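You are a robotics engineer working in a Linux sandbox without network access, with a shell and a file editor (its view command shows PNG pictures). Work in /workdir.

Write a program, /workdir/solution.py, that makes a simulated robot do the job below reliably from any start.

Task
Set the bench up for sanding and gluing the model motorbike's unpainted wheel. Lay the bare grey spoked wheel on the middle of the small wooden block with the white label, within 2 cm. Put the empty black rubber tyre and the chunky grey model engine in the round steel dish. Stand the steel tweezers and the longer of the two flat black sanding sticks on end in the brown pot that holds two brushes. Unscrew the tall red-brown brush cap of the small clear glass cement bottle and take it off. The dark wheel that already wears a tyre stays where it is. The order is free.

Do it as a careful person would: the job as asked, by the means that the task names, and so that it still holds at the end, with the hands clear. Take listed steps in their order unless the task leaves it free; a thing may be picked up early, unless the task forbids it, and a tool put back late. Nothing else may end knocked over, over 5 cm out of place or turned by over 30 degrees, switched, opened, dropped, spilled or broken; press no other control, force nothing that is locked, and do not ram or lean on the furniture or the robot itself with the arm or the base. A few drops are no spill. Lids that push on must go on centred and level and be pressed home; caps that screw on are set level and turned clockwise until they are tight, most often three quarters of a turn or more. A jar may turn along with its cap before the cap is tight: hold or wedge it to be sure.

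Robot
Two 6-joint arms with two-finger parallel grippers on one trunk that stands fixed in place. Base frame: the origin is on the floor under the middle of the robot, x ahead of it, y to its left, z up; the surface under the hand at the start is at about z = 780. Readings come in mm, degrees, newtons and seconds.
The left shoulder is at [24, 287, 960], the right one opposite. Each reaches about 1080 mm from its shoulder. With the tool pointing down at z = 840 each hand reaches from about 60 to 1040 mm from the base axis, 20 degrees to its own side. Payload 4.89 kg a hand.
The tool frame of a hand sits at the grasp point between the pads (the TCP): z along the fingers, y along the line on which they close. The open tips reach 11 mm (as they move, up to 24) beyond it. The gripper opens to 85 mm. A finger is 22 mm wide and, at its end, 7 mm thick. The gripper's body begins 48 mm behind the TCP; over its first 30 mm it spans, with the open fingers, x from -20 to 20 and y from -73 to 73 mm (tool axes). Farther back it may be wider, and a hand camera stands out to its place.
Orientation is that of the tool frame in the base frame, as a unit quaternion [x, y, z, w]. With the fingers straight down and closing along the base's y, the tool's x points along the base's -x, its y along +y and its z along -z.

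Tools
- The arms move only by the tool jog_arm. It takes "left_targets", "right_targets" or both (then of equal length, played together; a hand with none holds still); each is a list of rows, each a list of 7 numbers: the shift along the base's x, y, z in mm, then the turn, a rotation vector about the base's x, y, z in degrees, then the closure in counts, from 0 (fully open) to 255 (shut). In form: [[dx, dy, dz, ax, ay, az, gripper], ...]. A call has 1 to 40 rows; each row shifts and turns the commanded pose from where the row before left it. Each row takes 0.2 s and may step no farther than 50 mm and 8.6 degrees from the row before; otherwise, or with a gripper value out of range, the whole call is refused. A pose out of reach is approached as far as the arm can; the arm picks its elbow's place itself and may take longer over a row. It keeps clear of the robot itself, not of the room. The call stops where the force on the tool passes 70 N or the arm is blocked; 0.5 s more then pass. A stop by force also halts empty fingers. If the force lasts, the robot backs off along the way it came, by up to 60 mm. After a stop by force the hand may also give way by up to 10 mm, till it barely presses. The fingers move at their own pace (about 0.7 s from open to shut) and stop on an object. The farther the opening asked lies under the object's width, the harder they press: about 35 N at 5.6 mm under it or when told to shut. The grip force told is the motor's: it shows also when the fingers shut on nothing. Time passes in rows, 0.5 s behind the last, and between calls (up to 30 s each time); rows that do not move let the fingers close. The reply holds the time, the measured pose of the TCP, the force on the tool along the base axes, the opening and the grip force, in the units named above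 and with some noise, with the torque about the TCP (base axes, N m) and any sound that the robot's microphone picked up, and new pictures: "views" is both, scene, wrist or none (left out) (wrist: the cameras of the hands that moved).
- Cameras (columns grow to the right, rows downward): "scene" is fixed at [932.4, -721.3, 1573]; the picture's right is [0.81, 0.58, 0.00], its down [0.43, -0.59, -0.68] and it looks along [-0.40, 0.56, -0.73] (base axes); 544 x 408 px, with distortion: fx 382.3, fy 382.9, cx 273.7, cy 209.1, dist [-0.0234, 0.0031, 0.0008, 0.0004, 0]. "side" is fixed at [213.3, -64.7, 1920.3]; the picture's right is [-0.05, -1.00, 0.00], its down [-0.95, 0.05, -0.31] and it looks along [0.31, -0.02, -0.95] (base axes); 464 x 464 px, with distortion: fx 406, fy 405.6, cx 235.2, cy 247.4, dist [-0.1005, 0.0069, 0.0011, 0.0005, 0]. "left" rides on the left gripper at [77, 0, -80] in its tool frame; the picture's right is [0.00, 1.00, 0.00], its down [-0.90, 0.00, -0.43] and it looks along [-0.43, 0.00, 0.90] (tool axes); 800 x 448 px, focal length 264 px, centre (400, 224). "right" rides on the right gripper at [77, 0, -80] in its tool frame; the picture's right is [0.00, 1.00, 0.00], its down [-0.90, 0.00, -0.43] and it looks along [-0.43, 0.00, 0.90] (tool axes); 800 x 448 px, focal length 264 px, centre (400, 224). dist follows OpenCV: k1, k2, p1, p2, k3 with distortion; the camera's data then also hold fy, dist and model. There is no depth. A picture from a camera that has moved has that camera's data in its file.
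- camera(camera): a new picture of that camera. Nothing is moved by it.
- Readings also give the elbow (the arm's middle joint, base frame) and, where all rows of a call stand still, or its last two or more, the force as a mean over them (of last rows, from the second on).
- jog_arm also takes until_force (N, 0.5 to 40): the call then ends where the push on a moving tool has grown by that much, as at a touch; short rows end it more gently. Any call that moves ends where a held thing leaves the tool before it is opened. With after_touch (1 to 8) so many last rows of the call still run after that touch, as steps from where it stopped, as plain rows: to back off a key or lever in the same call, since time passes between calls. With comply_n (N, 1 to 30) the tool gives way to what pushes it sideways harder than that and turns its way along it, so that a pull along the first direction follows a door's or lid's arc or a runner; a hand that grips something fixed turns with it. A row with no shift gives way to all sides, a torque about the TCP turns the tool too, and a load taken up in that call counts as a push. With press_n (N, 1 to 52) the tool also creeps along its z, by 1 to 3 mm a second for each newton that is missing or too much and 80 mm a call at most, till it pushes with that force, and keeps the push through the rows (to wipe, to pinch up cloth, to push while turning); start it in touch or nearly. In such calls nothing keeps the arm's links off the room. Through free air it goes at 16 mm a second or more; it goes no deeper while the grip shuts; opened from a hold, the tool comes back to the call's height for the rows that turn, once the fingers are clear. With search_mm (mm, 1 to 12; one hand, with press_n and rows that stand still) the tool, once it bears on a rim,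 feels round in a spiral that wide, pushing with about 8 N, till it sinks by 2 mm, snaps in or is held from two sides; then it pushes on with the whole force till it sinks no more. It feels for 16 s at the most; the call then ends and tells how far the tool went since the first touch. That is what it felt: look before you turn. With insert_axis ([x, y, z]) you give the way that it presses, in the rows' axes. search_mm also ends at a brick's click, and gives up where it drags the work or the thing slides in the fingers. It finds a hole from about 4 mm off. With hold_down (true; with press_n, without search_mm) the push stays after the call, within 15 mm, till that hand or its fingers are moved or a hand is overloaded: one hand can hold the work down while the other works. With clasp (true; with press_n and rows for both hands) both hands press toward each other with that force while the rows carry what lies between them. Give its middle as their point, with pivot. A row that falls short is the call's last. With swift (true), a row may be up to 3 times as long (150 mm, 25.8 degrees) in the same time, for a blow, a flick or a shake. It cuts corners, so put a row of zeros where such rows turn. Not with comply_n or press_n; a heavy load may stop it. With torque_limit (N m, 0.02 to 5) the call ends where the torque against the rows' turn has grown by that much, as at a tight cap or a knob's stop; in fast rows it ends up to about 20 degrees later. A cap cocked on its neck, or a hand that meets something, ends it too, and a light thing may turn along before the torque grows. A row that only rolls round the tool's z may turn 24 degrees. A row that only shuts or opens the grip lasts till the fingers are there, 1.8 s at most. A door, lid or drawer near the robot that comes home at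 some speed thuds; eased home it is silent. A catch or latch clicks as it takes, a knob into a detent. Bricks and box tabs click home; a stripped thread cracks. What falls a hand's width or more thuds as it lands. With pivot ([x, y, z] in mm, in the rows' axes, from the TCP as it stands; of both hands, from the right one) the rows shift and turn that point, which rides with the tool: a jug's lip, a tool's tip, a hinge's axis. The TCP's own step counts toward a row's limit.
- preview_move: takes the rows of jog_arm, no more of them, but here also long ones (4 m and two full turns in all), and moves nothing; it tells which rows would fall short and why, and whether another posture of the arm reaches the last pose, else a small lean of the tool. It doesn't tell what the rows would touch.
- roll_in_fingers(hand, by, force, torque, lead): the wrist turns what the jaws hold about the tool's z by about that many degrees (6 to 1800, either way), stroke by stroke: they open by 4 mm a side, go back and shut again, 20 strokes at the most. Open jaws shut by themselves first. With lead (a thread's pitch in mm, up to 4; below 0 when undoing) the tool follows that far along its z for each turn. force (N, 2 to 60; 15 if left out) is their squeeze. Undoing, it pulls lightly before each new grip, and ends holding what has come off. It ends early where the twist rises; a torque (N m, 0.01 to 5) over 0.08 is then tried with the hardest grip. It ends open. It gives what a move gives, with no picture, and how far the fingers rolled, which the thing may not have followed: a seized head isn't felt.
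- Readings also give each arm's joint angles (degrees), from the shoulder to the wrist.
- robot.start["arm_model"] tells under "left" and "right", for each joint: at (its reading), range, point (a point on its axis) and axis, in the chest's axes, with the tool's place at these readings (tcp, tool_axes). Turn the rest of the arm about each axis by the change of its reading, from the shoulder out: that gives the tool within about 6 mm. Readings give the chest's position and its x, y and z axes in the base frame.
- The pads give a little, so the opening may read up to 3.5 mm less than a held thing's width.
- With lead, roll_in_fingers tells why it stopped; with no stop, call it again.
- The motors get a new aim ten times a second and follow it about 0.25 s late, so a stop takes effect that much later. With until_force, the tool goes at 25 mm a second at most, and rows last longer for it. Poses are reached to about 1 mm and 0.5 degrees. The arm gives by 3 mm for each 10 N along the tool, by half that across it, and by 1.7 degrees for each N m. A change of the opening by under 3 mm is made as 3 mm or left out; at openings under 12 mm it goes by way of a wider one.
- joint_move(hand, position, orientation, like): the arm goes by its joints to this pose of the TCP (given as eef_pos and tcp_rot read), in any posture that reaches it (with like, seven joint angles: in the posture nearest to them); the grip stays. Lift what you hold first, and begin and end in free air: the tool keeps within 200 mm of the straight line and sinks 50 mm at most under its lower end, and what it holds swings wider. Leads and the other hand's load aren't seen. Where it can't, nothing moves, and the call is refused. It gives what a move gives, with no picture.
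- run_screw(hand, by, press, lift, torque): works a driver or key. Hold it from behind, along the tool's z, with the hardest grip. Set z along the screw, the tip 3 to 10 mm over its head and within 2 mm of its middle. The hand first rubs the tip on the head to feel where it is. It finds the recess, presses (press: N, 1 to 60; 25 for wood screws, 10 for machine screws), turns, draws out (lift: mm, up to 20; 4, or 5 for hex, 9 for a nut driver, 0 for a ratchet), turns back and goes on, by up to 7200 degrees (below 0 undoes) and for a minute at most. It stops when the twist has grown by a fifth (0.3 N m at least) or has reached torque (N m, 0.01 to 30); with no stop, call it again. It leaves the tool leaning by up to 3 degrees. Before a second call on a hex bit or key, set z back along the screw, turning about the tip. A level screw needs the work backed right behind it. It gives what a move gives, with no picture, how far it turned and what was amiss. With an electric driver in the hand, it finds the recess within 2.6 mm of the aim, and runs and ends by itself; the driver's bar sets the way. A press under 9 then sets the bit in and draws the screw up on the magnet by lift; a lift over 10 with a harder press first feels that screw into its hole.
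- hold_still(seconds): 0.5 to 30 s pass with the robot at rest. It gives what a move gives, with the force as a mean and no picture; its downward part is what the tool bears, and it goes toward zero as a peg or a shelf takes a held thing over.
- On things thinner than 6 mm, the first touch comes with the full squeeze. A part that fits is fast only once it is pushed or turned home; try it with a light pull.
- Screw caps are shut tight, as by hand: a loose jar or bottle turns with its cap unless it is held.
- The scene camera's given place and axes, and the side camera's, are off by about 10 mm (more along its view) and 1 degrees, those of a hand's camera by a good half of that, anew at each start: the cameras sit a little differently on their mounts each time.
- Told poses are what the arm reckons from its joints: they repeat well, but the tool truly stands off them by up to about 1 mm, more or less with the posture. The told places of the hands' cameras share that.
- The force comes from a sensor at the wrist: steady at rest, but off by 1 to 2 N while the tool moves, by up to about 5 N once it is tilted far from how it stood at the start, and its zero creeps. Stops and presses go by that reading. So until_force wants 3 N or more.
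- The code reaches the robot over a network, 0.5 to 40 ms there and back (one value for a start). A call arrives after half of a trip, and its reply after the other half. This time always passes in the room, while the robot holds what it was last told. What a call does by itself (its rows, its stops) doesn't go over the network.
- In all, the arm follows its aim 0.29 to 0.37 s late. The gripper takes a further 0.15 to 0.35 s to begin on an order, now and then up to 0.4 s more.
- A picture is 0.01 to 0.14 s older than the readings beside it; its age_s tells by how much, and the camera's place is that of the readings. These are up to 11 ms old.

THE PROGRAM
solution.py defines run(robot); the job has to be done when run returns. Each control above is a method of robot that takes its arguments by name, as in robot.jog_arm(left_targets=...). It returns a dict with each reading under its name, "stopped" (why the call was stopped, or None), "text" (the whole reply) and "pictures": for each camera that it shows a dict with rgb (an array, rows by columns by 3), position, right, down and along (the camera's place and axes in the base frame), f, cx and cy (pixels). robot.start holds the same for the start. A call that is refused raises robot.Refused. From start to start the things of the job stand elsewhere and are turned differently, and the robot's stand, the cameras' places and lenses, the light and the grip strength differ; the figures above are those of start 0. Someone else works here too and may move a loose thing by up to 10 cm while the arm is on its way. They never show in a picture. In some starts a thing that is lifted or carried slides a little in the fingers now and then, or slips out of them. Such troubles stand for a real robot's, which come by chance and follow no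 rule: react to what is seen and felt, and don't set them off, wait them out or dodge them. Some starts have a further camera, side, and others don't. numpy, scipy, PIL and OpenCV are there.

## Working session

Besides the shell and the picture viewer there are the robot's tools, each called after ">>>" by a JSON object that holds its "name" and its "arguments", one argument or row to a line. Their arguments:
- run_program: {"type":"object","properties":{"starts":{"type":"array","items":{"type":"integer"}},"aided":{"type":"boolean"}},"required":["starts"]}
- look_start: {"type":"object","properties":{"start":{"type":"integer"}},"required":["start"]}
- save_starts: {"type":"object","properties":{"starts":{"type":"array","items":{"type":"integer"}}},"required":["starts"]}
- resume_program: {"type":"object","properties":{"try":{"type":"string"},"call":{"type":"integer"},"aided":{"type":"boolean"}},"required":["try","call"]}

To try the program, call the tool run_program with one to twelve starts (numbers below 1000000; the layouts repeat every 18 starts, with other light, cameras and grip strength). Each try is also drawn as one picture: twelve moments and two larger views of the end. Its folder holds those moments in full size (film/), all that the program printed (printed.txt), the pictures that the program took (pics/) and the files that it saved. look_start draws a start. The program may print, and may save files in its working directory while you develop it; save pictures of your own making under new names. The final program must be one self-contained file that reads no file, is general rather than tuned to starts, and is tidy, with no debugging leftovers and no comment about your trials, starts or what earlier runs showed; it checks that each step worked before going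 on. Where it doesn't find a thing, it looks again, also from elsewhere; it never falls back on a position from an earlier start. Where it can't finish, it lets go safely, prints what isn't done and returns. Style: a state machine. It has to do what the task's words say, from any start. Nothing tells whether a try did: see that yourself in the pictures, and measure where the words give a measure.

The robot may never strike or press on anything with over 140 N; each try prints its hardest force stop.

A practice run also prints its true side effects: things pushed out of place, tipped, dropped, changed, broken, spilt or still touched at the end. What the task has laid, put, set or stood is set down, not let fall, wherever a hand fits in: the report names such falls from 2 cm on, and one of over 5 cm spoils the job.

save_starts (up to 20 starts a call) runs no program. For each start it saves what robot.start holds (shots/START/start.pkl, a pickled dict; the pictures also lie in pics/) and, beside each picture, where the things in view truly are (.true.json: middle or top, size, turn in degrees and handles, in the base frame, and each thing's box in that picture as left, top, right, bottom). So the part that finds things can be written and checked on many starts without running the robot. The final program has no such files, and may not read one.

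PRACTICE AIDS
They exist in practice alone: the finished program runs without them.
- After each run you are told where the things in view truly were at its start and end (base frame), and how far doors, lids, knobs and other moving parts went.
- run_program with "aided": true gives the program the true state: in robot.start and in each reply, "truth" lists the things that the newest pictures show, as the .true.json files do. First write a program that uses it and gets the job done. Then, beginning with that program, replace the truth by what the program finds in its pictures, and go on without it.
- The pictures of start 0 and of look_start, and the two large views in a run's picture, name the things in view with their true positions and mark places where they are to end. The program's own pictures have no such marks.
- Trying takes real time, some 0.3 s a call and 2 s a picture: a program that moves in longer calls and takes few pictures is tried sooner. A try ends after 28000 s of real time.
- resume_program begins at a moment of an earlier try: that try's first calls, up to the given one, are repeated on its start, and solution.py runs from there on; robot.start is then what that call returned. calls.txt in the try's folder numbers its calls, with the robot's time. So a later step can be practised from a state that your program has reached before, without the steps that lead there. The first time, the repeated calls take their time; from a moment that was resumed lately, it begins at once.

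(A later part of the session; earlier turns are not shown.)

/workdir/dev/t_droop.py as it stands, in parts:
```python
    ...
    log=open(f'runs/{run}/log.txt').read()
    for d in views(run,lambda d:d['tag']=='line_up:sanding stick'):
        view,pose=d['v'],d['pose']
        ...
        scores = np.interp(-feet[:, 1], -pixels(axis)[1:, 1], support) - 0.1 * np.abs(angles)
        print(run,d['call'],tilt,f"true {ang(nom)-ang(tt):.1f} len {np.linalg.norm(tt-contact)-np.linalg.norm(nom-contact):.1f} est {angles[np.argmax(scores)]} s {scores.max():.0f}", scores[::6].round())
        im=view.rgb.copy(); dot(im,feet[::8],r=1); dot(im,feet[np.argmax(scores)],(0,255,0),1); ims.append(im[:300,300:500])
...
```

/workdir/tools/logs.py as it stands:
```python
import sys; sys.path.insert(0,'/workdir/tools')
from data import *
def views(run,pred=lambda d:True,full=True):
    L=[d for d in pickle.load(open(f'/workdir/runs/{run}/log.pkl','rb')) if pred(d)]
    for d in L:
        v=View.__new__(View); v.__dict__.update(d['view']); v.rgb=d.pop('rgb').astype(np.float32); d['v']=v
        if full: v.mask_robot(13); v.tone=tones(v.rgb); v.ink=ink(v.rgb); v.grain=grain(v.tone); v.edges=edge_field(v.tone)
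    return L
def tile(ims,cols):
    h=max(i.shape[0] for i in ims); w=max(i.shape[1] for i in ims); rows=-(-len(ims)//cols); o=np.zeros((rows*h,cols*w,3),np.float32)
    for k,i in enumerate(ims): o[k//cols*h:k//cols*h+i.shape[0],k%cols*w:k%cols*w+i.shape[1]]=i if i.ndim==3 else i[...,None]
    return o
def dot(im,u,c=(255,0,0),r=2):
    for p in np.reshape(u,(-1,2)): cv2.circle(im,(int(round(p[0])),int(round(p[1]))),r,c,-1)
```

View /workdir/view/a.png

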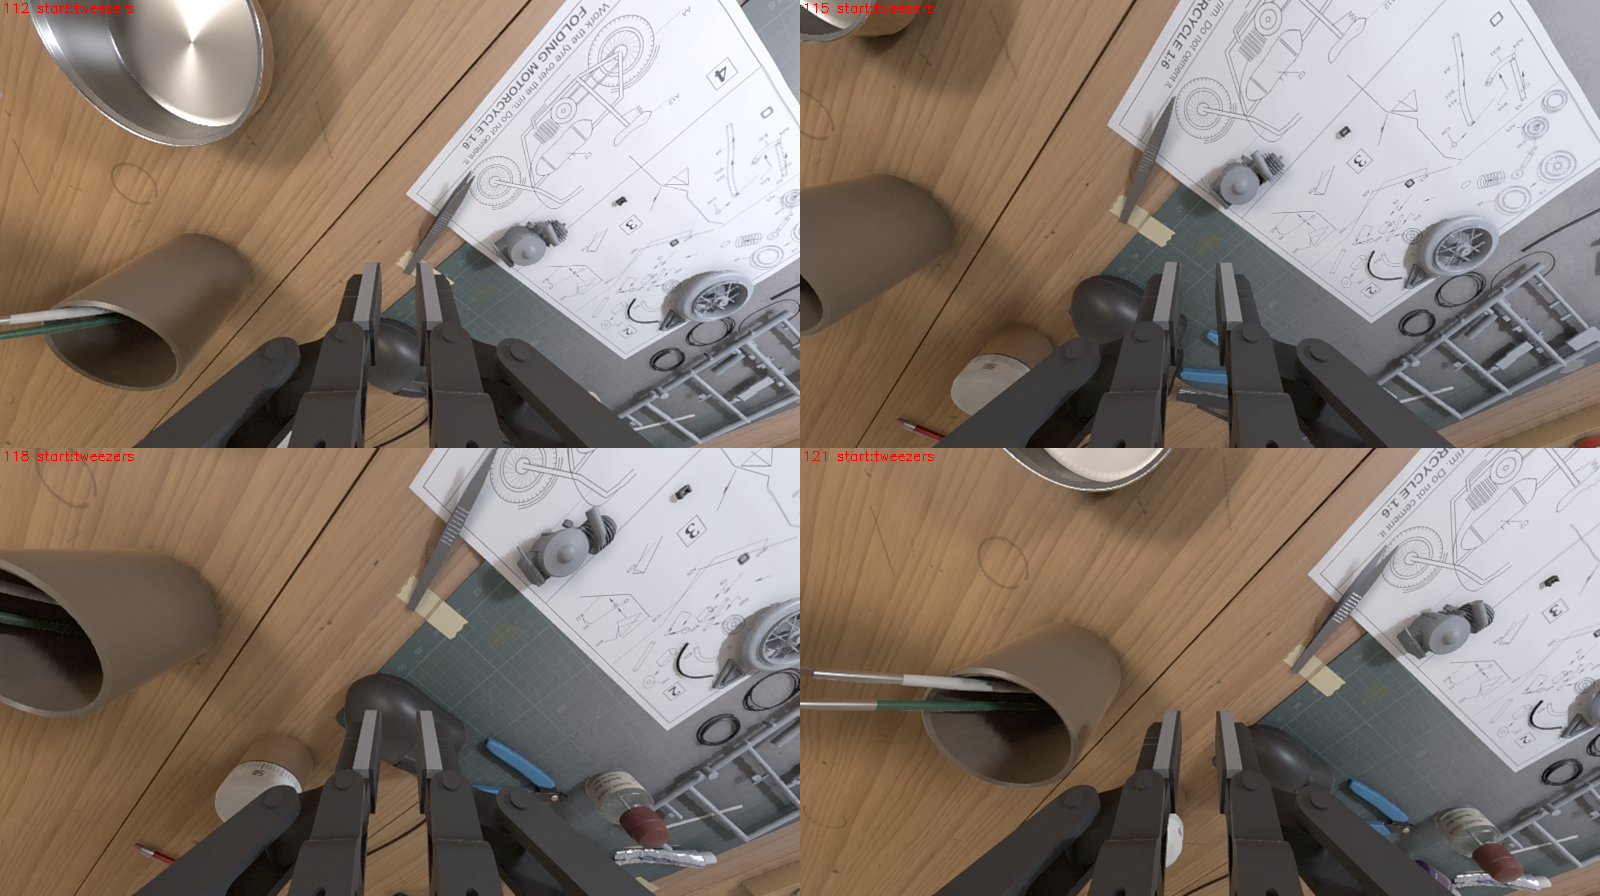

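```bash
cd /workdir && for r in 027_start118 027_start119 027_start120; do echo == $r; grep -n "" runs/$r/log.txt | sed -n '/start:sanding stick/,/start:cap/p' | cut -c1-200; done | head -150
```

```text
== 027_start118
119:[666 t790 r1655] start:sanding stick
120:      located brush pot [ 432.8 -264.3  779.6] 164 s 0.56 err [-0.2 -0.3] turn -3
121:      look sanding stick at [ 800.4 -250.9]: [856. 261.]0.25 [ 242. -398.]0.25 [ 801. -251.]0.55c [ 727. -330.]0.30 [ 726. -332.]0.27
122:      located sanding stick [ 801.  -250.7  783.5] -154 s 0.55 err [-1.  -0.7] turn -0
123:      grasp right [ 754.6 -273.   810.7 -154.3  -30. ]
124:[678 t801 r1684] approach:sanding stick
125:[684 t812 r1704] take:sanding stick
126:      feel 10.3 at [ 758.4 -273.6  808.8 -154.2  -30.3]
127:      squeeze 21.7 17.2
128:      ~690 broad sanding stick [ 802. -250.  785.] -> [ 802. -250.  800.] yaw -155.0->-155.0
129:[690 t821 r1722] carry:sanding stick
130:      located brush pot [ 432.8 -264.3  779.6] 164 s 0.56 err [-0.2 -0.3] turn -3
131:      seat [ 416.2 -320.4  904.6   73.5   65.5] off [ -6.2 -21.1   9. ] m 5.3
132:      DROP at row 2
133:      ~692 broad sanding stick [ 802. -250.  800.] -> [ 798. -252.  785.] yaw -155.0->-152.0
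134:      ! call 692: the held thing left the tool (injected)
135:carry: the right hand was stopped: the held thing left the tool (injected)
136:[692 t823 r1728] recover:sanding stick
137:[694 t826 r1732] start:sanding stick
138:      located brush pot [ 432.8 -264.3  779.6] 164 s 0.56 err [-0.2 -0.3] turn -3
139:      look sanding stick at [ 800.8 -250. ]: [ 931. -250.]0.37 [ 801. -120.]0.37 [ 671. -250.]0.37 [ 801. -380.]0.37 [ 796. -253.]0.61c [ 795. -253.]0.50c
140:      located sanding stick [ 796.3 -253.1  782.6] -152 s 0.61 err [-1.7 -1.1] turn -0
141:      grasp right [ 747.7 -278.7  808.9 -152.2  -40. ]
142:[706 t836 r1759] approach:sanding stick
143:[712 t847 r1774] take:sanding stick
144:      feel 10.5 at [ 746.9 -279.9  807.9 -152.4  -40. ]
145:      squeeze 21.7 17.4
146:      ~718 broad sanding stick [ 798. -252.  785.] -> [ 798. -252.  800.] yaw -152.0->-152.0
147:[718 t856 r1792] carry:sanding stick
148:      located brush pot [ 432.8 -264.3  779.6] 164 s 0.56 err [-0.2 -0.3] turn -3
149:      seat [ 429.5 -275.5  913.1 -106.5   43.5] off [ -6.2 -21.1   9. ] m 7.4
150:      ~720 broad sanding stick [ 798. -252.  800.] -> [ 422. -302.  934.] yaw -152.0->-106.0
151:      ~723 broad sanding stick [ 422. -302.  934.] -> [ 425. -293.  938.] yaw -106.0->-105.0
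152:[723 t863 r1811] line_up:sanding stick
153:      droop 0.0
154:[724 t863 r1813] set_down:sanding stick
155:      ~725 broad sanding stick [ 425. -293.  938.] -> [ 425. -293.  855.] yaw -105.0->-104.0
156:      feel 11.2 at [ 430.5 -275.9  915.2 -106.5   43.6]
157:[727 t872 r1832] check_place:sanding stick
158:      look brush pot at [ 432.8 -264.3]: [ 563. -264.]0.29 [ 433. -134.]0.29 [ 303. -264.]0.29 [ 433. -394.]0.29 [ 932. -280.]0.13 [ 210. -471.]0.10 [ 569. -313.]0.09 [ 432. -265.]0.47c
159:      located brush pot [ 431.9 -264.9  779. ] 168 s 0.47 err [-1.1 -0.9] turn 1
160:      in_place sanding stick True [158.  70.   0.]0.22
161:[739 t882 r1860] start:cap
== 027_start119
177:[980 t1051 r2184] start:sanding stick
178:      located brush pot [ 399.9 -373.   779.6] -48 s 0.53 err [0.9 2. ] turn 3
179:      look sanding stick at [ 751.4 -199. ]: [968.  34.]0.28 [543. 318.]0.23 [ 752. -199.]0.53c
180:      located sanding stick [ 752.5 -198.9  782. ] -154 s 0.53 err [0.5 1.1] turn -0
181:      grasp left [ 706.1 -221.4  809.2 -154.1  -30. ]
182:[994 t1068 r2212] approach:sanding stick
183:[1002 t1082 r2231] take:sanding stick
184:      feel 11.6 at [ 707.3 -225.2  808.6 -154.1  -29.9]
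185:      squeeze 21.6 19.8
186:      ~1008 broad sanding stick [ 752. -200.  785.] -> [ 752. -200.  800.] yaw -155.0->-155.0
187:[1008 t1091 r2243] carry:sanding stick
188:      located brush pot [ 399.9 -373.   779.6] -48 s 0.53 err [0.9 2. ] turn 3
189:      seat [ 389.  -377.5  909.7 -117.8   53.5] off [-16.3 -14.8   9. ] m 7.0
190:      DROP at row 10
191:      ~1010 broad sanding stick [ 752. -200.  800.] -> [ 594. -361.  782.] yaw -155.0->-109.0
192:      ! call 1010: the held thing left the tool (injected)
193:carry: the left hand was stopped: the held thing left the tool (injected)
194:[1010 t1095 r2248] recover:sanding stick
195:[1012 t1098 r2251] start:sanding stick
196:      located brush pot [ 399.9 -373.   779.6] -48 s 0.53 err [0.9 2. ] turn 3
197:      look sanding stick at [ 541.3 -307. ]: [ 671. -307.]0.37 [ 541. -177.]0.37 [ 411. -307.]0.37 [ 541. -437.]0.37 [ 593. -359.]0.82 [ 590. -354.]0.57 [ 592. -354.]0.48
198:      look sanding stick at [ 593.2 -359. ]: [ 671. -307.]0.37 [ 541. -177.]0.37 [ 411. -307.]0.37 [ 541. -437.]0.37 [ 595. -360.]0.85c [ 595. -361.]0.46c
199:      located sanding stick [ 594.7 -359.9  779. ] -109 s 0.85 err [0.7 1.1] turn 0
200:      grasp right [ 611.3 -311.1  806.2   71.2  -30. ]
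201:[1038 t1123 r2300] approach:sanding stick
202:[1044 t1131 r2312] take:sanding stick
203:      feel 11.3 at [ 610.2 -309.5  805.8   71.4  -30.1]
204:      squeeze 21.6 18.7
205:      ~1050 broad sanding stick [ 594. -361.  782.] -> [ 594. -361.  797.] yaw -109.0->-109.0
206:[1050 t1140 r2325] carry:sanding stick
207:      located brush pot [ 399.9 -373.   779.6] -48 s 0.53 err [0.9 2. ] turn 3
208:      seat [ 366.6 -420.1  904.6   62.2   65.5] off [-16.3 -14.8   9. ] m 4.8
209:      ~1052 broad sanding stick [ 594. -361.  797.] -> [ 415. -344.  936.] yaw -109.0->-118.0
210:      ~1055 broad sanding stick [ 415. -344.  936.] -> [ 380. -393.  939.] yaw -118.0->63.0
211:[1055 t1148 r2341] line_up:sanding stick
212:      droop 0.0
213:[1056 t1148 r2343] set_down:sanding stick
214:      ~1057 steel tweezers [ 395. -372.  833.] -> [ 400. -384.  831.] yaw 34.0->7.0
215:      ~1057 broad sanding stick [ 380. -393.  939.] -> [ 386. -382.  853.] yaw 63.0->63.0
216:      ~1057 white paint brush [ 411. -386.  846.] -> [ 411. -395.  850.] yaw 59.0->55.0
217:      feel 6.0 at [ 366.8 -419.6  901.6   62.4   65.4]
218:      ~1058 broad sanding stick [ 386. -382.  853.] -> [ 387. -382.  848.] yaw 63.0->64.0
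219:[1059 t1157 r2361] check_place:sanding stick
220:      look brush pot at [ 399.9 -373. ]: [ 530. -373.]0.29 [ 400. -243.]0.29 [ 270. -373.]0.29 [ 400. -503.]0.29 [ 984. -282.]0.17 [204. 472.]0.17 [ 206. -468.]0.16 [ 399. -375.]0.41c
221:      located brush pot [ 399.3 -374.7  779. ] -34 s 0.41 err [0.3 0.3] turn 17
222:      in_place sanding stick True [96. 59.  1.]0.16
223:[1071 t1166 r2384] start:cap
== 027_start120
37:[121 t168 r284] start:sanding stick
38:      located brush pot [489.6 -21.6 781.1] 130 s 0.45 err [ 0.6 -1.6] turn 3
39:      look sanding stick at [ 851.7 -148.8]: [669.  96.]0.27 [1065.   85.]0.25 [ 851. -149.]0.58c
40:      located sanding stick [ 851.4 -149.   783.5] -154 s 0.58 err [-0.6  1. ] turn -0
41:      grasp left [ 801.8 -172.9  809.8 -154.3  -40. ]
42:[135 t188 r317] approach:sanding stick
43:[143 t203 r339] take:sanding stick
44:      feel 10.6 at [ 803.5 -172.1  808.9 -154.   -39.8]
45:      squeeze 21.6 20.4
46:      ~149 broad sanding stick [ 853. -150.  785.] -> [ 853. -150.  800.] yaw -156.0->-156.0
47:[149 t212 r354] carry:sanding stick
48:      located brush pot [489.6 -21.6 781.1] 130 s 0.45 err [ 0.6 -1.6] turn 3
49:      seat [ 480.7  -29.1  914.6 -139.6   43.5] off [-16.8 -14.3   9. ] m 8.8
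50:      DROP at row 20
51:      ~151 broad sanding stick [ 853. -150.  800.] -> [384. -57. 782.] yaw -156.0->174.0
52:      ! call 151: the held thing left the tool (injected)
53:      ! call 151: ['heard: thud']
54:carry: the left hand was stopped: the held thing left the tool (injected)
55:[151 t217 r365] recover:sanding stick
56:[153 t220 r368] start:sanding stick
57:[153 t220 r368] check_place:sanding stick
58:      look brush pot at [489.6 -21.6]: [620. -22.]0.29 [490. 108.]0.29 [360. -22.]0.29 [ 490. -152.]0.29 [360.  76.]0.20 [ 966. -209.]0.13 [ 968. -222.]0.12 [ 227. -157.]0.12 [489. -22.]0.45c
59:      located brush pot [489.5 -21.6 781.7] 130 s 0.45 err [ 0.5 -1.6] turn 3
60:      in_place sanding stick False [-105.  -35.   -0.]0.74
61:check_place: the sanding stick is not in its place
62:[165 t228 r390] recover:sanding stick
63:[165 t228 r390] start:sanding stick
64:      located brush pot [489.5 -21.6 781.7] 130 s 0.45 err [ 0.5 -1.6] turn 3
65:      look sanding stick at [384.5 -56.7]: [514. -57.]0.37 [384.  73.]0.37 [254. -57.]0.37 [ 384. -187.]0.37 [589. -49.]0.36 [459.  81.]0.36 [ 459. -179.]0.36 [384. -57.]0.83c [384. -56.]0.59c [391
66:      located sanding stick [384.5 -57.1 780.5] 174 s 0.83 err [ 0.5 -0.1] turn -0
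67:      grasp right [333.3 -51.4 807.7 173.7 -30. ]
68:[177 t240 r416] approach:sanding stick
69:[185 t259 r439] take:sanding stick
70:      feel 9.7 at [331.5 -49.5 805.5 173.9 -30.1]
71:      squeeze 21.6 21.1
72:      ~191 broad sanding stick [384. -57. 782.] -> [384. -57. 797.] yaw 173.0->173.0
73:[191 t268 r452] carry:sanding stick
74:      located brush pot [489.5 -21.6 781.7] 130 s 0.45 err [ 0.5 -1.6] turn 3
75:      seat [444.9 -59.5 906.7  40.4  65.5] off [-16.8 -14.3   9. ] m 6.8
76:      ~193 broad sanding stick [384. -57. 797.] -> [516.   2. 947.] yaw 173.0->40.0
77:      ~196 broad sanding stick [516.   2. 947.] -> [470. -37. 944.] yaw 40.0->-139.0
78:[196 t276 r466] line_up:sanding stick
79:      droop 10.5
80:      seat [445.4 -59.1 911.2  40.4  55. ] off [-16.8 -14.3   9. ] m 8.2
81:      ~199 broad sanding stick [470. -37. 944.] -> [464. -43. 944.] yaw -139.0->36.0
82:      droop 3.5
83:      seat [445.  -59.4 908.2  40.4  62. ] off [-16.8 -14.3   9. ] m 7.2
84:      ~202 broad sanding stick [464. -43. 944.] -> [468. -39. 944.] yaw 36.0->-137.0
85:      droop 15.0
86:      seat [445.9 -58.7 913.   40.4  50.5] off [-16.8 -14.3   9. ] m 9.0
87:      ~205 broad sanding stick [468. -39. 944.] -> [461. -45. 944.] yaw -137.0->39.0
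88:[205 t281 r480] set_down:sanding stick
89:      ~206 broad sanding stick [461. -45. 944.] -> [456. -50. 851.] yaw 39.0->40.0
90:      feel None at [445.9 -58.7 904.   40.4  50.5]
91:set_down: the sanding stick did not come to rest in its place
92:[206 t287 r490] recover:sanding stick
93:      ~207 broad sanding stick [456. -50. 851.] -> [456. -49. 946.] yaw 40.0->40.0
```

```bash
cd /workdir && sed -i "s/d\['tag'\]=='line_up:sanding stick'/d['tag'] in ('line_up:sanding stick','carry:sanding stick') and len(d['load'])/; s/if f\"\[{d\['call'\]-1} t\" in log else log/if f\"[{d['call']-1} t\" in log else log[:[m.start() for m in re.finditer(r'^\\\\[(\\\\d+) t',log,re.M) if int(m.group(1))<d['call']][-1]]/" dev/t_droop.py && sed -i "s/print(run,d\['call'\],tilt,/print(run,d['call'],d['tag'][:5],tilt,/" dev/t_droop.py && python3 dev/t_droop.py 024_start110 024_start111 024_start112 025_start113 025_start114 025_start115 027_start118 027_start119 027_start120; grep -h "^end" runs/02[457]*/log.txt
```

```text
024_start110 317 carry -30.0 true 0.3 len 0.4 est 0.0 s 182 [154. 161. 171. 177. 182. 170. 158. 150. 140. 134. 126. 120. 119.]
024_start110 320 line_ -30.0 true 0.4 len 0.1 est -10.5 s 192 [190. 191. 190. 190. 188. 184. 179. 175. 174. 166. 155. 144. 134.]
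024_start111 332 carry -30.0 true 0.2 len 0.6 est -1.0 s 160 [127. 135. 147. 156. 158. 153. 144. 136. 131. 123. 117. 112. 112.]
024_start111 335 line_ -30.0 true 1.8 len 0.4 est -1.0 s 175 [150. 160. 166. 171. 174. 170. 166. 164. 168. 162. 150. 139. 128.]
024_start112 313 carry -30.0 true -0.6 len 3.7 est -5.0 s 172 [163. 166. 171. 167. 158. 148. 139. 133. 126. 119. 115. 112. 111.]
024_start112 316 line_ -30.0 true -1.0 len 3.1 est -10.0 s 175 [174. 175. 173. 173. 169. 167. 163. 160. 156. 153. 149. 142. 135.]
025_start113 371 carry -30.0 true -5.6 len -0.5 est -6.5 s 185 [166. 181. 184. 172. 165. 161. 152. 143. 137. 130. 125. 126. 125.]
025_start113 374 line_ -30.0 true -6.4 len -0.1 est -10.5 s 199 [198. 199. 198. 194. 187. 183. 181. 180. 178. 169. 157. 146. 135.]
025_start113 379 carry -30.0 true -5.4 len -1.8 est -4.5 s 201 [186. 192. 198. 197. 185. 173. 161. 149. 137. 125. 114. 103.  92.]
025_start113 382 carry -30.0 true -5.7 len -1.4 est -4.5 s 207 [195. 200. 205. 202. 191. 178. 166. 154. 143. 132. 120. 110.  99.]
025_start113 385 carry -30.0 true -4.4 len -1.3 est -3.5 s 185 [161. 168. 179. 184. 176. 165. 157. 151. 140. 130. 123. 116. 109.]
025_start113 388 carry -30.0 true -6.0 len -0.9 est -5.5 s 239 [229. 234. 239. 231. 219. 206. 194. 182. 170. 158. 147. 135. 125.]
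025_start113 391 carry -30.0 true -6.1 len -0.8 est -6.0 s 192 [169. 184. 192. 182. 172. 167. 158. 147. 139. 132. 125. 123. 123.]
025_start113 394 line_ -30.0 true -5.3 len -0.6 est -6.0 s 190 [183. 188. 190. 189. 189. 186. 183. 181. 179. 168. 156. 145. 134.]
025_start113 399 carry -30.0 true -5.6 len -1.5 est -5.0 s 211 [198. 204. 210. 205. 193. 181. 168. 157. 145. 134. 122. 111. 101.]
025_start113 402 carry -30.0 true -6.2 len -0.5 est -5.5 s 212 [201. 206. 212. 203. 191. 179. 167. 155. 144. 132. 121. 110. 100.]
025_start113 405 carry -30.0 true -5.7 len -1.4 est -3.5 s 186 [164. 169. 179. 186. 179. 167. 157. 150. 142. 133. 125. 119. 112.]
025_start113 408 carry -30.0 true -5.9 len -1.1 est -6.0 s 235 [224. 229. 235. 225. 214. 201. 189. 176. 165. 153. 142. 131. 121.]
025_start113 411 carry -30.0 true -5.5 len -0.5 est -6.0 s 188 [178. 183. 188. 180. 174. 164. 152. 141. 133. 129. 121. 113. 113.]
025_start113 414 line_ -30.0 true -5.6 len 1.0 est -12.0 s 172 [172. 169. 168. 159. 156. 153. 148. 145. 142. 136. 125. 114. 102.]
025_start113 419 carry -30.0 true -1.7 len -1.0 est -2.0 s 197 [179. 185. 190. 195. 191. 178. 167. 155. 143. 132. 121. 109.  99.]
025_start113 422 carry -30.0 true -1.9 len -0.7 est -2.0 s 199 [179. 185. 191. 197. 192. 180. 168. 156. 145. 134. 123. 112. 102.]
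025_start113 425 carry -30.0 true -1.8 len -0.9 est -2.0 s 185 [162. 168. 176. 184. 180. 168. 157. 150. 143. 132. 124. 116. 107.]
025_start113 428 carry -30.0 true -1.1 len -1.8 est -2.0 s 219 [202. 206. 211. 217. 213. 201. 189. 177. 165. 154. 142. 132. 121.]
025_start113 431 carry -30.0 true -1.6 len -0.5 est -4.0 s 182 [154. 168. 177. 181. 170. 165. 155. 147. 140. 133. 129. 128. 126.]
025_start113 434 line_ -30.0 true -2.1 len -0.8 est -3.0 s 193 [188. 187. 187. 193. 189. 183. 182. 182. 180. 170. 158. 147. 136.]
025_start114 343 carry -30.0 true 0.8 len 1.4 est -1.0 s 189 [158. 169. 178. 186. 188. 176. 167. 156. 145. 135. 135. 133. 126.]
025_start114 346 line_ -30.0 true 2.2 len 0.9 est 0.0 s 222 [193. 206. 213. 218. 222. 220. 209. 197. 185. 174. 163. 152. 141.]
025_start115 452 carry -30.0 true 1.8 len -0.5 est -0.5 s 186 [154. 164. 174. 181. 186. 176. 168. 162. 151. 141. 131. 122. 119.]
025_start115 455 line_ -30.0 true 2.1 len 0.4 est 0.0 s 180 [151. 164. 168. 173. 180. 173. 167. 164. 161. 159. 147. 137. 126.]
025_start115 460 carry -30.0 true 0.3 len 0.5 est -2.0 s 177 [149. 160. 169. 175. 174. 168. 159. 147. 135. 124. 117. 113. 114.]
025_start115 463 line_ -30.0 true -0.0 len 0.2 est -1.0 s 184 [164. 174. 179. 181. 182. 175. 172. 172. 168. 163. 153. 143. 133.]
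027_start118 721 carry -40.0 true 1.2 len 2.8 est -1.5 s 153 [124. 131. 142. 149. 148. 134. 121. 121. 122. 120. 115. 105.  95.]
027_start118 724 line_ -40.0 true 0.4 len 2.7 est -2.0 s 206 [171. 189. 197. 204. 205. 201. 191. 178. 166. 154. 143. 131. 119.]
027_start119 1053 carry -30.0 true 0.5 len -0.2 est 0.5 s 175 [146. 153. 156. 166. 175. 168. 158. 149. 139. 129. 124. 124. 123.]
027_start119 1056 line_ -30.0 true 0.0 len 1.8 est -2.0 s 176 [147. 156. 165. 174. 174. 171. 168. 164. 162. 152. 144. 134. 123.]
027_start120 194 carry -30.0 true 4.0 len -0.9 est 6.5 s 180 [164. 169. 169. 169. 169. 176. 180. 176. 168. 159. 150. 144. 145.]
027_start120 197 line_ -30.0 true 4.6 len -0.5 est 10.5 s 189 [174. 178. 182. 187. 188. 188. 188. 189. 186. 175. 164. 153. 142.]
027_start120 200 line_ -30.0 true 4.8 len -1.4 est 4.0 s 159 [123. 127. 132. 142. 154. 158. 156. 155. 148. 142. 140. 140. 141.]
027_start120 203 line_ -30.0 true 4.7 len -1.0 est 15.0 s 172 [145. 158. 162. 166. 169. 171. 171. 171. 170. 172. 164. 152. 141.]
027_start120 210 carry -30.0 true -4.2 len -1.8 est -2.5 s 169 [153. 158. 163. 169. 163. 152. 140. 129. 118. 107.  96.  85.  75.]
027_start120 213 carry -30.0 true -5.0 len -1.1 est -3.0 s 240 [226. 230. 235. 240. 231. 219. 208. 197. 186. 175. 164. 153. 142.]
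027_start120 216 carry -30.0 true -5.0 len -1.2 est 0.0 s 178 [158. 165. 170. 176. 178. 175. 165. 155. 147. 137. 129. 125. 120.]
027_start120 219 carry -30.0 true -4.8 len -1.4 est -3.0 s 231 [215. 220. 225. 231. 223. 211. 200. 189. 178. 166. 159. 148. 138.]
027_start120 222 carry -30.0 true -5.4 len -1.3 est -1.5 s 204 [189. 191. 196. 202. 203. 200. 192. 183. 177. 177. 168. 157. 149.]
end calls 450 t 567 real 1183 rss 692
end calls 467 t 588 real 1225 rss 634
end calls 447 t 570 real 1193 rss 636
end calls 566 t 715 real 1347 rss 695
end calls 480 t 614 real 1170 rss 644
end calls 693 t 742 real 1410 rss 632
end calls 843 t 1042 real 2253 rss 863
end calls 1181 t 1329 real 2791 rss 1044
end calls 362 t 513 real 1125 rss 701
```

View /workdir/view/a.png

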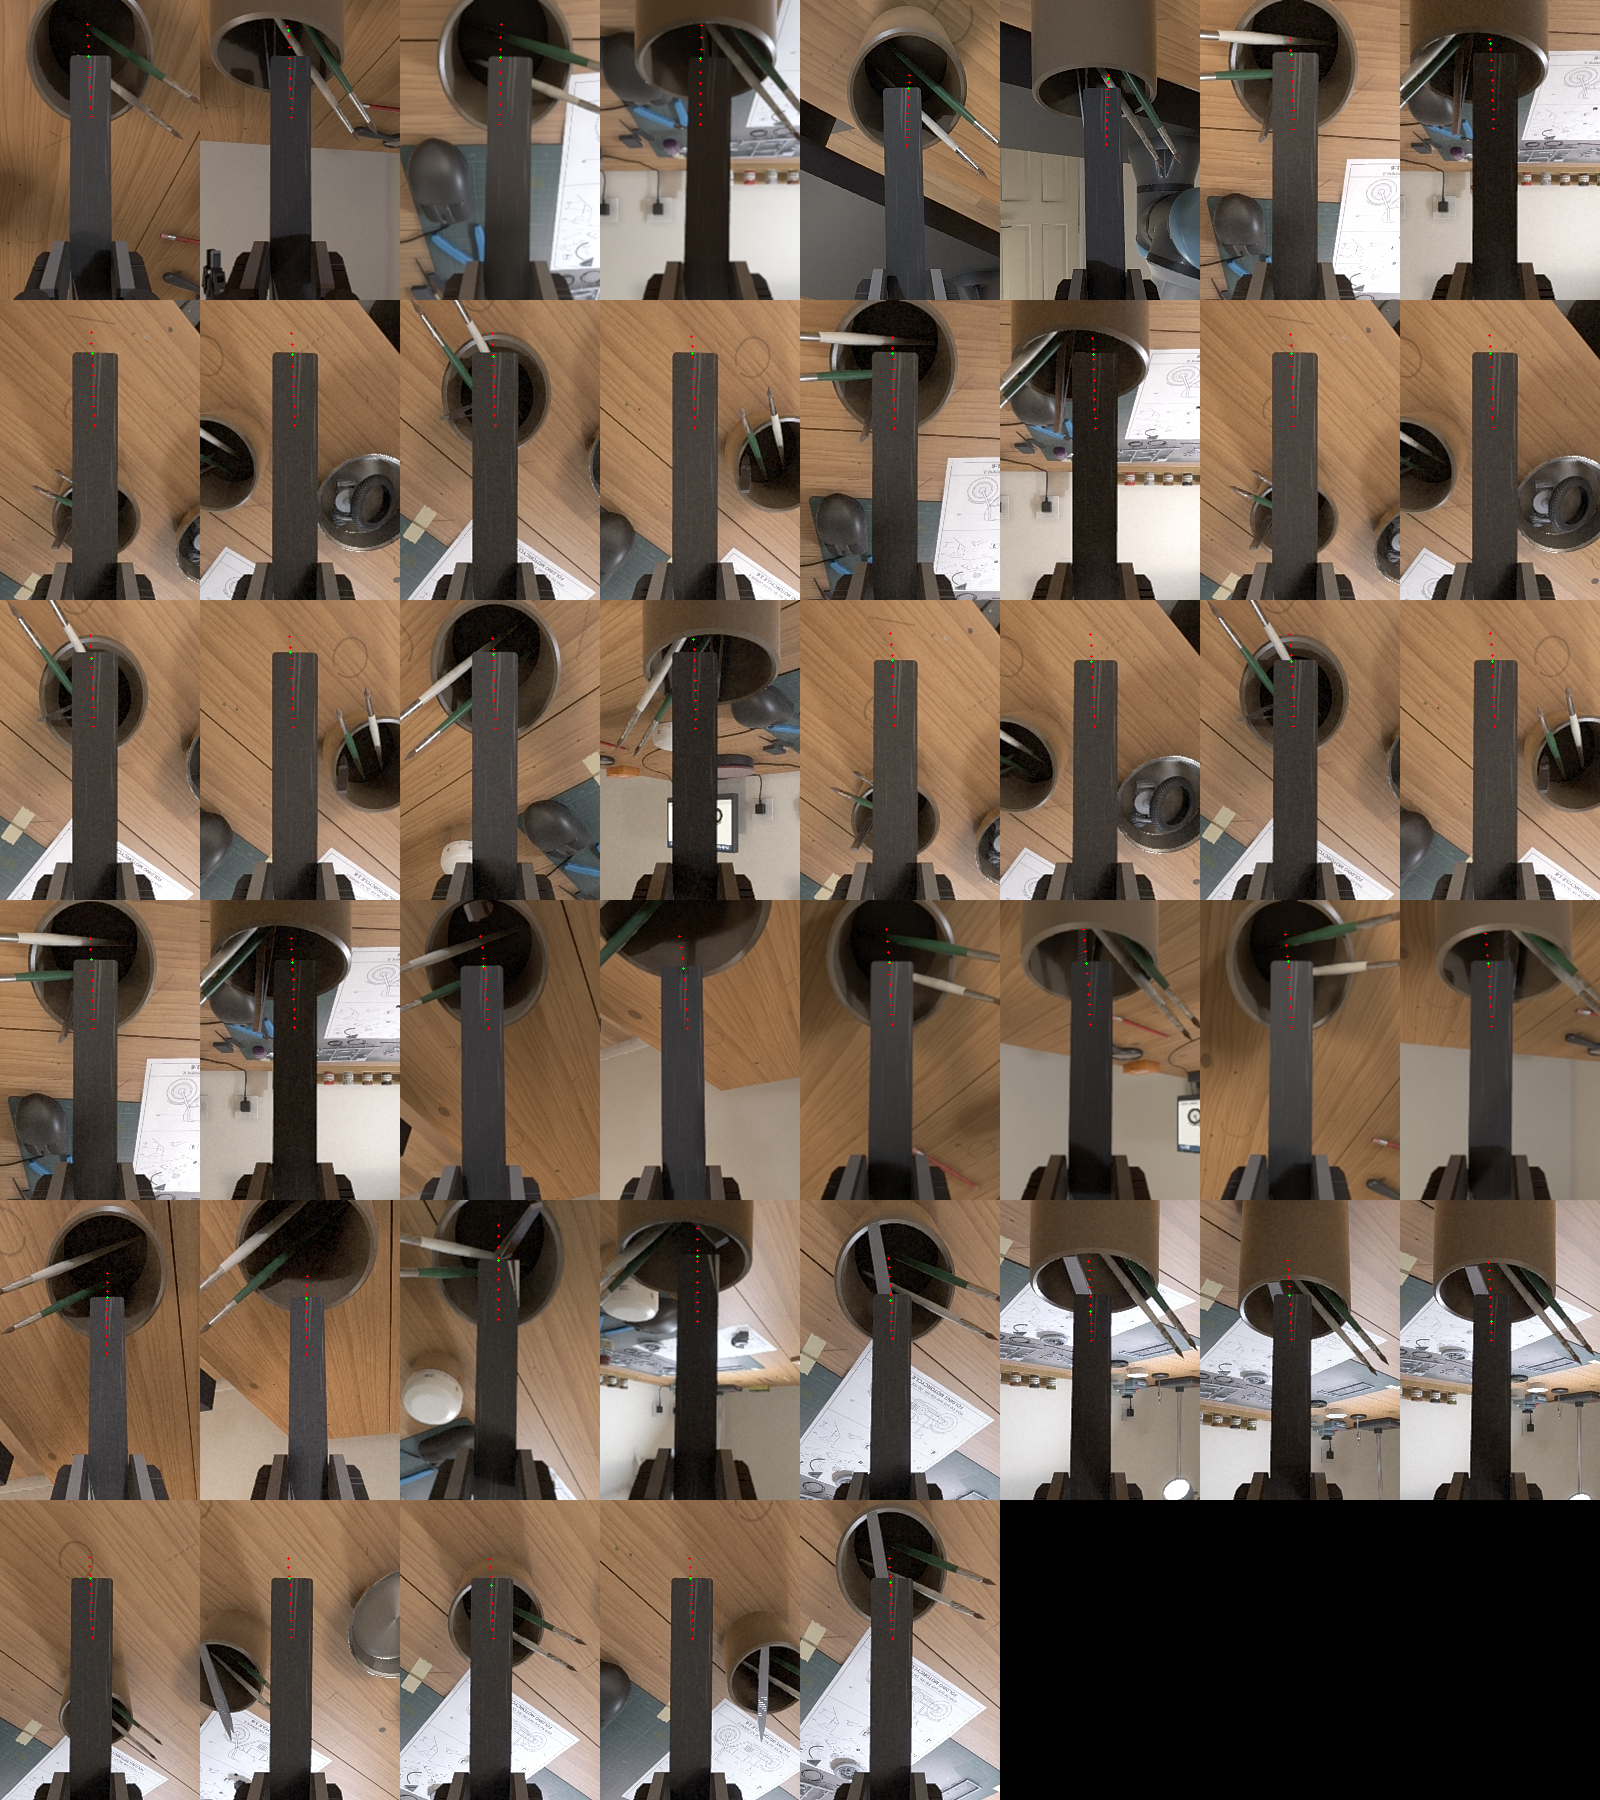

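```bash
cd /workdir && sed -n '12,176p' runs/027_start119/log.txt | grep -v "look " | cut -c1-190 | head -130; sed -n '12,37p' runs/027_start120/log.txt | cut -c1-190
```

```text
[67 t90 r166] start:tweezers
      located brush pot [ 399.9 -373.   779.6] -48 s 0.53 err [0.9 2. ] turn 3
      located tweezers [662.9  61.  782. ] 75 s 0.71 err [-0.  -4.4] turn 0
      grasp left [ 651.6   19.   809.3 -105.   -30. ]
[91 t131 r220] approach:tweezers
[99 t145 r237] take:tweezers
      feel 11.8 at [ 652.6   19.1  810.4 -104.9  -29.7]
      squeeze 3.3 34.8
      ! call 105: stopped in row 4 (left hand): the held thing left the tool; the commanded pose is now the measured one
new: the left hand was stopped: stopped in row 4 (left hand): the held thing left the tool; the commanded pose is now the measured one
[105 t154 r259] recover:tweezers
[107 t157 r263] start:tweezers
      located brush pot [ 399.9 -373.   779.6] -48 s 0.53 err [0.9 2. ] turn 3
      located tweezers [664.2  62.1 782. ] 72 s 0.74 err [ 0.3 -3.3] turn 0
      grasp left [ 649.8   17.8  808.5 -108.   -40. ]
[119 t165 r281] approach:tweezers
[125 t173 r293] take:tweezers
      feel 12.0 at [ 649.5   17.3  809.7 -108.   -40.1]
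      squeeze 3.3 35.6
      ~131 steel tweezers [662.  66. 788.] -> [662.  66. 803.] yaw 72.0->72.0
[131 t182 r320] carry:tweezers
      located brush pot [ 399.9 -373.   779.6] -48 s 0.53 err [0.9 2. ] turn 3
      seat [ 439.9 -336.8  885.4 -137.8   54.4] off [16.3 14.8  9. ] m 7.7
      DROP at row 22
      ~133 steel tweezers [662.  66. 803.] -> [ 395. -372.  833.] yaw 72.0->34.0
      ~133 white paint brush [ 401. -395.  848.] -> [ 411. -386.  846.] yaw 39.0->59.0
      ~133 green paint brush [ 418. -381.  848.] -> [ 420. -378.  848.] yaw 39.0->42.0
      ! call 133: the held thing left the tool (injected)
carry: the left hand was stopped: the held thing left the tool (injected)
[133 t188 r333] recover:tweezers
[135 t191 r336] start:tweezers
      located brush pot [ 399.9 -373.   779.6] -48 s 0.53 err [0.9 2. ] turn 3
      located tweezers [ 546.3 -523.9  778. ] -1 s 0.53 err [ 150.2 -150.2] turn -35
      grasp right [ 502.8 -522.9  805.3 -181.3  -30. ]
[209 t253 r461] approach:tweezers
[215 t265 r475] take:tweezers
      feel 11.9 at [ 502.3 -521.7  806.4 -181.3  -29.9]
      squeeze 6.9 30.1
new: the fingers did not shut on the tweezers
[219 t271 r482] recover:tweezers
[221 t274 r485] start:tweezers
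      located brush pot [ 399.9 -373.   779.6] -48 s 0.53 err [0.9 2. ] turn 3
start: the tweezers is not to be seen
[341 t366 r696] recover:tweezers
[341 t366 r696] survey:tweezers
      lamp [ 682.8  517.2 1167.3] true [690.0, 518.0, 1173.0] mounts {'left': array([ 0.2,  0.1,  0.3,  3.5,  1.8, -1.1]), 'right': array([-0.1,  0.2, -1. ,  1.5,  4.4, -2.1])}
      tweezers: [ 992. -311.]0.50 [649. 334.]0.50 [387. 234.]0.49 [ 983. -308.]0.48 [640. 290.]0.43 [381. 234.]0.43 [304. 285.]0.37 [ 435. -370.]0.22 [ 440. -410.]0.21 err [596.3  62.9] turn
[399 t446 r881] start:tweezers
      located brush pot [ 399.9 -373.   779.6] -48 s 0.53 err [0.9 2. ] turn 3
      located tweezers [ 996.4 -309.7  780.5] 39 s 0.52 err [600.3  64. ] turn 5
start: no hand can take the tweezers to the brush pot
[437 t502 r988] recover:tweezers
[437 t502 r988] start:tweezers
      located brush pot [ 399.9 -373.   779.6] -48 s 0.53 err [0.9 2. ] turn 3
      ~456 small computer cord [1143. -470.  803.] -> [1142. -487.  805.] yaw None->None
      ~498 mouse cord [ 777. -508.  792.] -> [ 778. -513.  792.] yaw None->None
      ~501 computer switch [1025. -575.  795.] -> [1024. -601.  795.] yaw None->None
      ~504 small computer [1066. -654.  925.] -> [1067. -657.  925.] yaw -88.0->-89.0
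      located tweezers [ 996.5 -310.   780.5] 39 s 0.52 err [600.4  63.7] turn 5
      grasp right [ 962.7 -337.4  807.8 -141.   -30. ]
[547 t604 r1241] approach:tweezers
[553 t611 r1252] take:tweezers
      feel 10.1 at [ 959.7 -335.3  806.5 -141.1  -29.9]
      squeeze 5.7 5.7
      ~560 turntable plate [ 880. -400.  815.] -> [ 879. -403.  820.] yaw None->None
      ~560 display turntable [ 860. -400.  795.] -> [ 860. -401.  799.] yaw -90.0->-90.0
      ~560 display turntable cord [1072. -274.  798.] -> [1071. -274.  806.] yaw None->None
[560 t630 r1306] carry:tweezers
      located brush pot [ 399.9 -373.   779.6] -48 s 0.53 err [0.9 2. ] turn 3
      seat [ 388.4 -376.4  887.2 -112.8   52.4] off [-16.3 -14.8   9. ] m 4.7
      ~562 turntable plate [ 879. -403.  820.] -> [ 855. -398.  815.] yaw None->None
      ~562 turntable switch [ 782. -402.  807.] -> [ 760. -416.  805.] yaw None->None
      ~562 display turntable [ 860. -401.  799.] -> [ 836. -401.  795.] yaw -90.0->-79.0
      ! call 562: stopped in row 11 (right hand): the held thing left the tool; the commanded pose is now the measured one
carry: the right hand was stopped: stopped in row 11 (right hand): the held thing left the tool; the commanded pose is now the measured one
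[562 t633 r1316] recover:tweezers
[564 t635 r1320] start:tweezers
      located brush pot [ 399.9 -373.   779.6] -48 s 0.53 err [0.9 2. ] turn 3
      ~578 display turntable cord [1071. -274.  806.] -> [1046. -270.  801.] yaw None->None
      located tweezers [ 997.  -276.8  780.1] 29 s 0.51 err [600.9  96.9] turn -5
      grasp right [ 959.1 -298.2  807.4 -150.6  -30. ]
[672 t727 r1507] approach:tweezers
[678 t733 r1518] take:tweezers
      feel 9.9 at [ 959.9 -297.8  806.6 -150.4  -29.9]
      squeeze 4.5 34.8
      ~684 display turntable cord [1046. -270.  800.] -> [1046. -269.  808.] yaw None->None
[684 t742 r1540] carry:tweezers
      located brush pot [ 399.9 -373.   779.6] -48 s 0.53 err [0.9 2. ] turn 3
      seat [ 388.4 -376.4  887.2 -112.8   52.4] off [-16.3 -14.8   9. ] m 4.6
      ~686 turntable plate [ 856. -398.  815.] -> [ 842. -392.  815.] yaw None->None
      ~686 display turntable [ 836. -401.  795.] -> [ 823. -397.  795.] yaw -79.0->-77.0
      ~686 turntable switch [ 760. -416.  805.] -> [ 748. -415.  805.] yaw None->None
      ! call 686: stopped in row 11 (right hand): the held thing left the tool; the commanded pose is now the measured one
carry: the right hand was stopped: stopped in row 11 (right hand): the held thing left the tool; the commanded pose is now the measured one
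[686 t745 r1552] recover:tweezers
[688 t748 r1557] start:tweezers
      located brush pot [ 399.9 -373.   779.6] -48 s 0.53 err [0.9 2. ] turn 3
      ~702 display turntable cord [1046. -269.  808.] -> [1034. -268.  803.] yaw None->None
start: the tweezers is not to be seen
[796 t830 r1764] recover:tweezers
[796 t830 r1764] survey:tweezers
      lamp [ 682.8  517.2 1167.3] true [690.0, 518.0, 1173.0] mounts {'left': array([ 0.2,  0.1,  0.3,  3.5,  1.8, -1.1]), 'right': array([-0.1,  0.2, -1. ,  1.5,  4.4, -2.1])}
      tweezers: [ 935. -292.]0.48 [387. 234.]0.47 [1032. -256.]0.47 [ 723. -172.]0.46 [ 690. -283.]0.44 [386. 235.]0.41 [316. 263.]0.33 err [538.4  81.7] turn 5
[854 t908 r1918] start:tweezers
      located brush pot [ 399.9 -373.   779.6] -48 s 0.53 err [0.9 2. ] turn 3
start: the tweezers is not to be seen
[67 t87 r155] start:tweezers
      look brush pot at [489.4 -20.5]: [ 966. -209.]0.13 [ 968. -222.]0.12 [ 227. -157.]0.12 [490. -18.]0.56c
      located brush pot [490.5 -17.8 779.6] 124 s 0.56 err [1.5 2.2] turn -3
      look tweezers at [684.  101.8]: [739. 339.]0.58 [744. 383.]0.49 [ 991. -216.]0.43 [684. 103.]0.73c
      located tweezers [683.6 103.1 783.5] -174 s 0.73 err [-0.2  2.1] turn 0
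      grasp left [726.9 107.7 810.8   6.  -30. ]
[91 t129 r210] approach:tweezers
[99 t143 r225] take:tweezers
      feel 11.2 at [728.2 106.4 811.2   5.9 -30. ]
      squeeze 3.6 43.7
      ~105 steel tweezers [684. 101. 788.] -> [684. 101. 802.] yaw -175.0->-175.0
[105 t152 r253] carry:tweezers
      located brush pot [490.5 -17.8 779.6] 124 s 0.56 err [1.5 2.2] turn -3
      seat [ 535.5   13.1  882.5 -145.6   64.4] off [18.2 12.4  9. ] m 4.5
      DROP at row 21
      ~107 steel tweezers [684. 101. 802.] -> [504. -13. 872.] yaw -175.0->49.0
      ! call 107: the held thing left the tool (injected)
      ! call 107: ['heard: thud']
carry: the left hand was stopped: the held thing left the tool (injected)
[107 t158 r262] recover:tweezers
[109 t160 r265] start:tweezers
[109 t160 r265] check_place:tweezers
      look brush pot at [490.5 -17.8]: [620. -18.]0.29 [490. 112.]0.29 [360. -18.]0.29 [ 490. -148.]0.29 [ 966. -209.]0.13 [ 968. -222.]0.12 [ 227. -157.]0.12 [490. -22.]0.45c [360.  76.]0.2
      located brush pot [489.6 -21.6 781.1] 130 s 0.45 err [ 0.6 -1.6] turn 3
      in_place tweezers True [134. -75.  10.]0.35
[121 t168 r284] start:sanding stick
```

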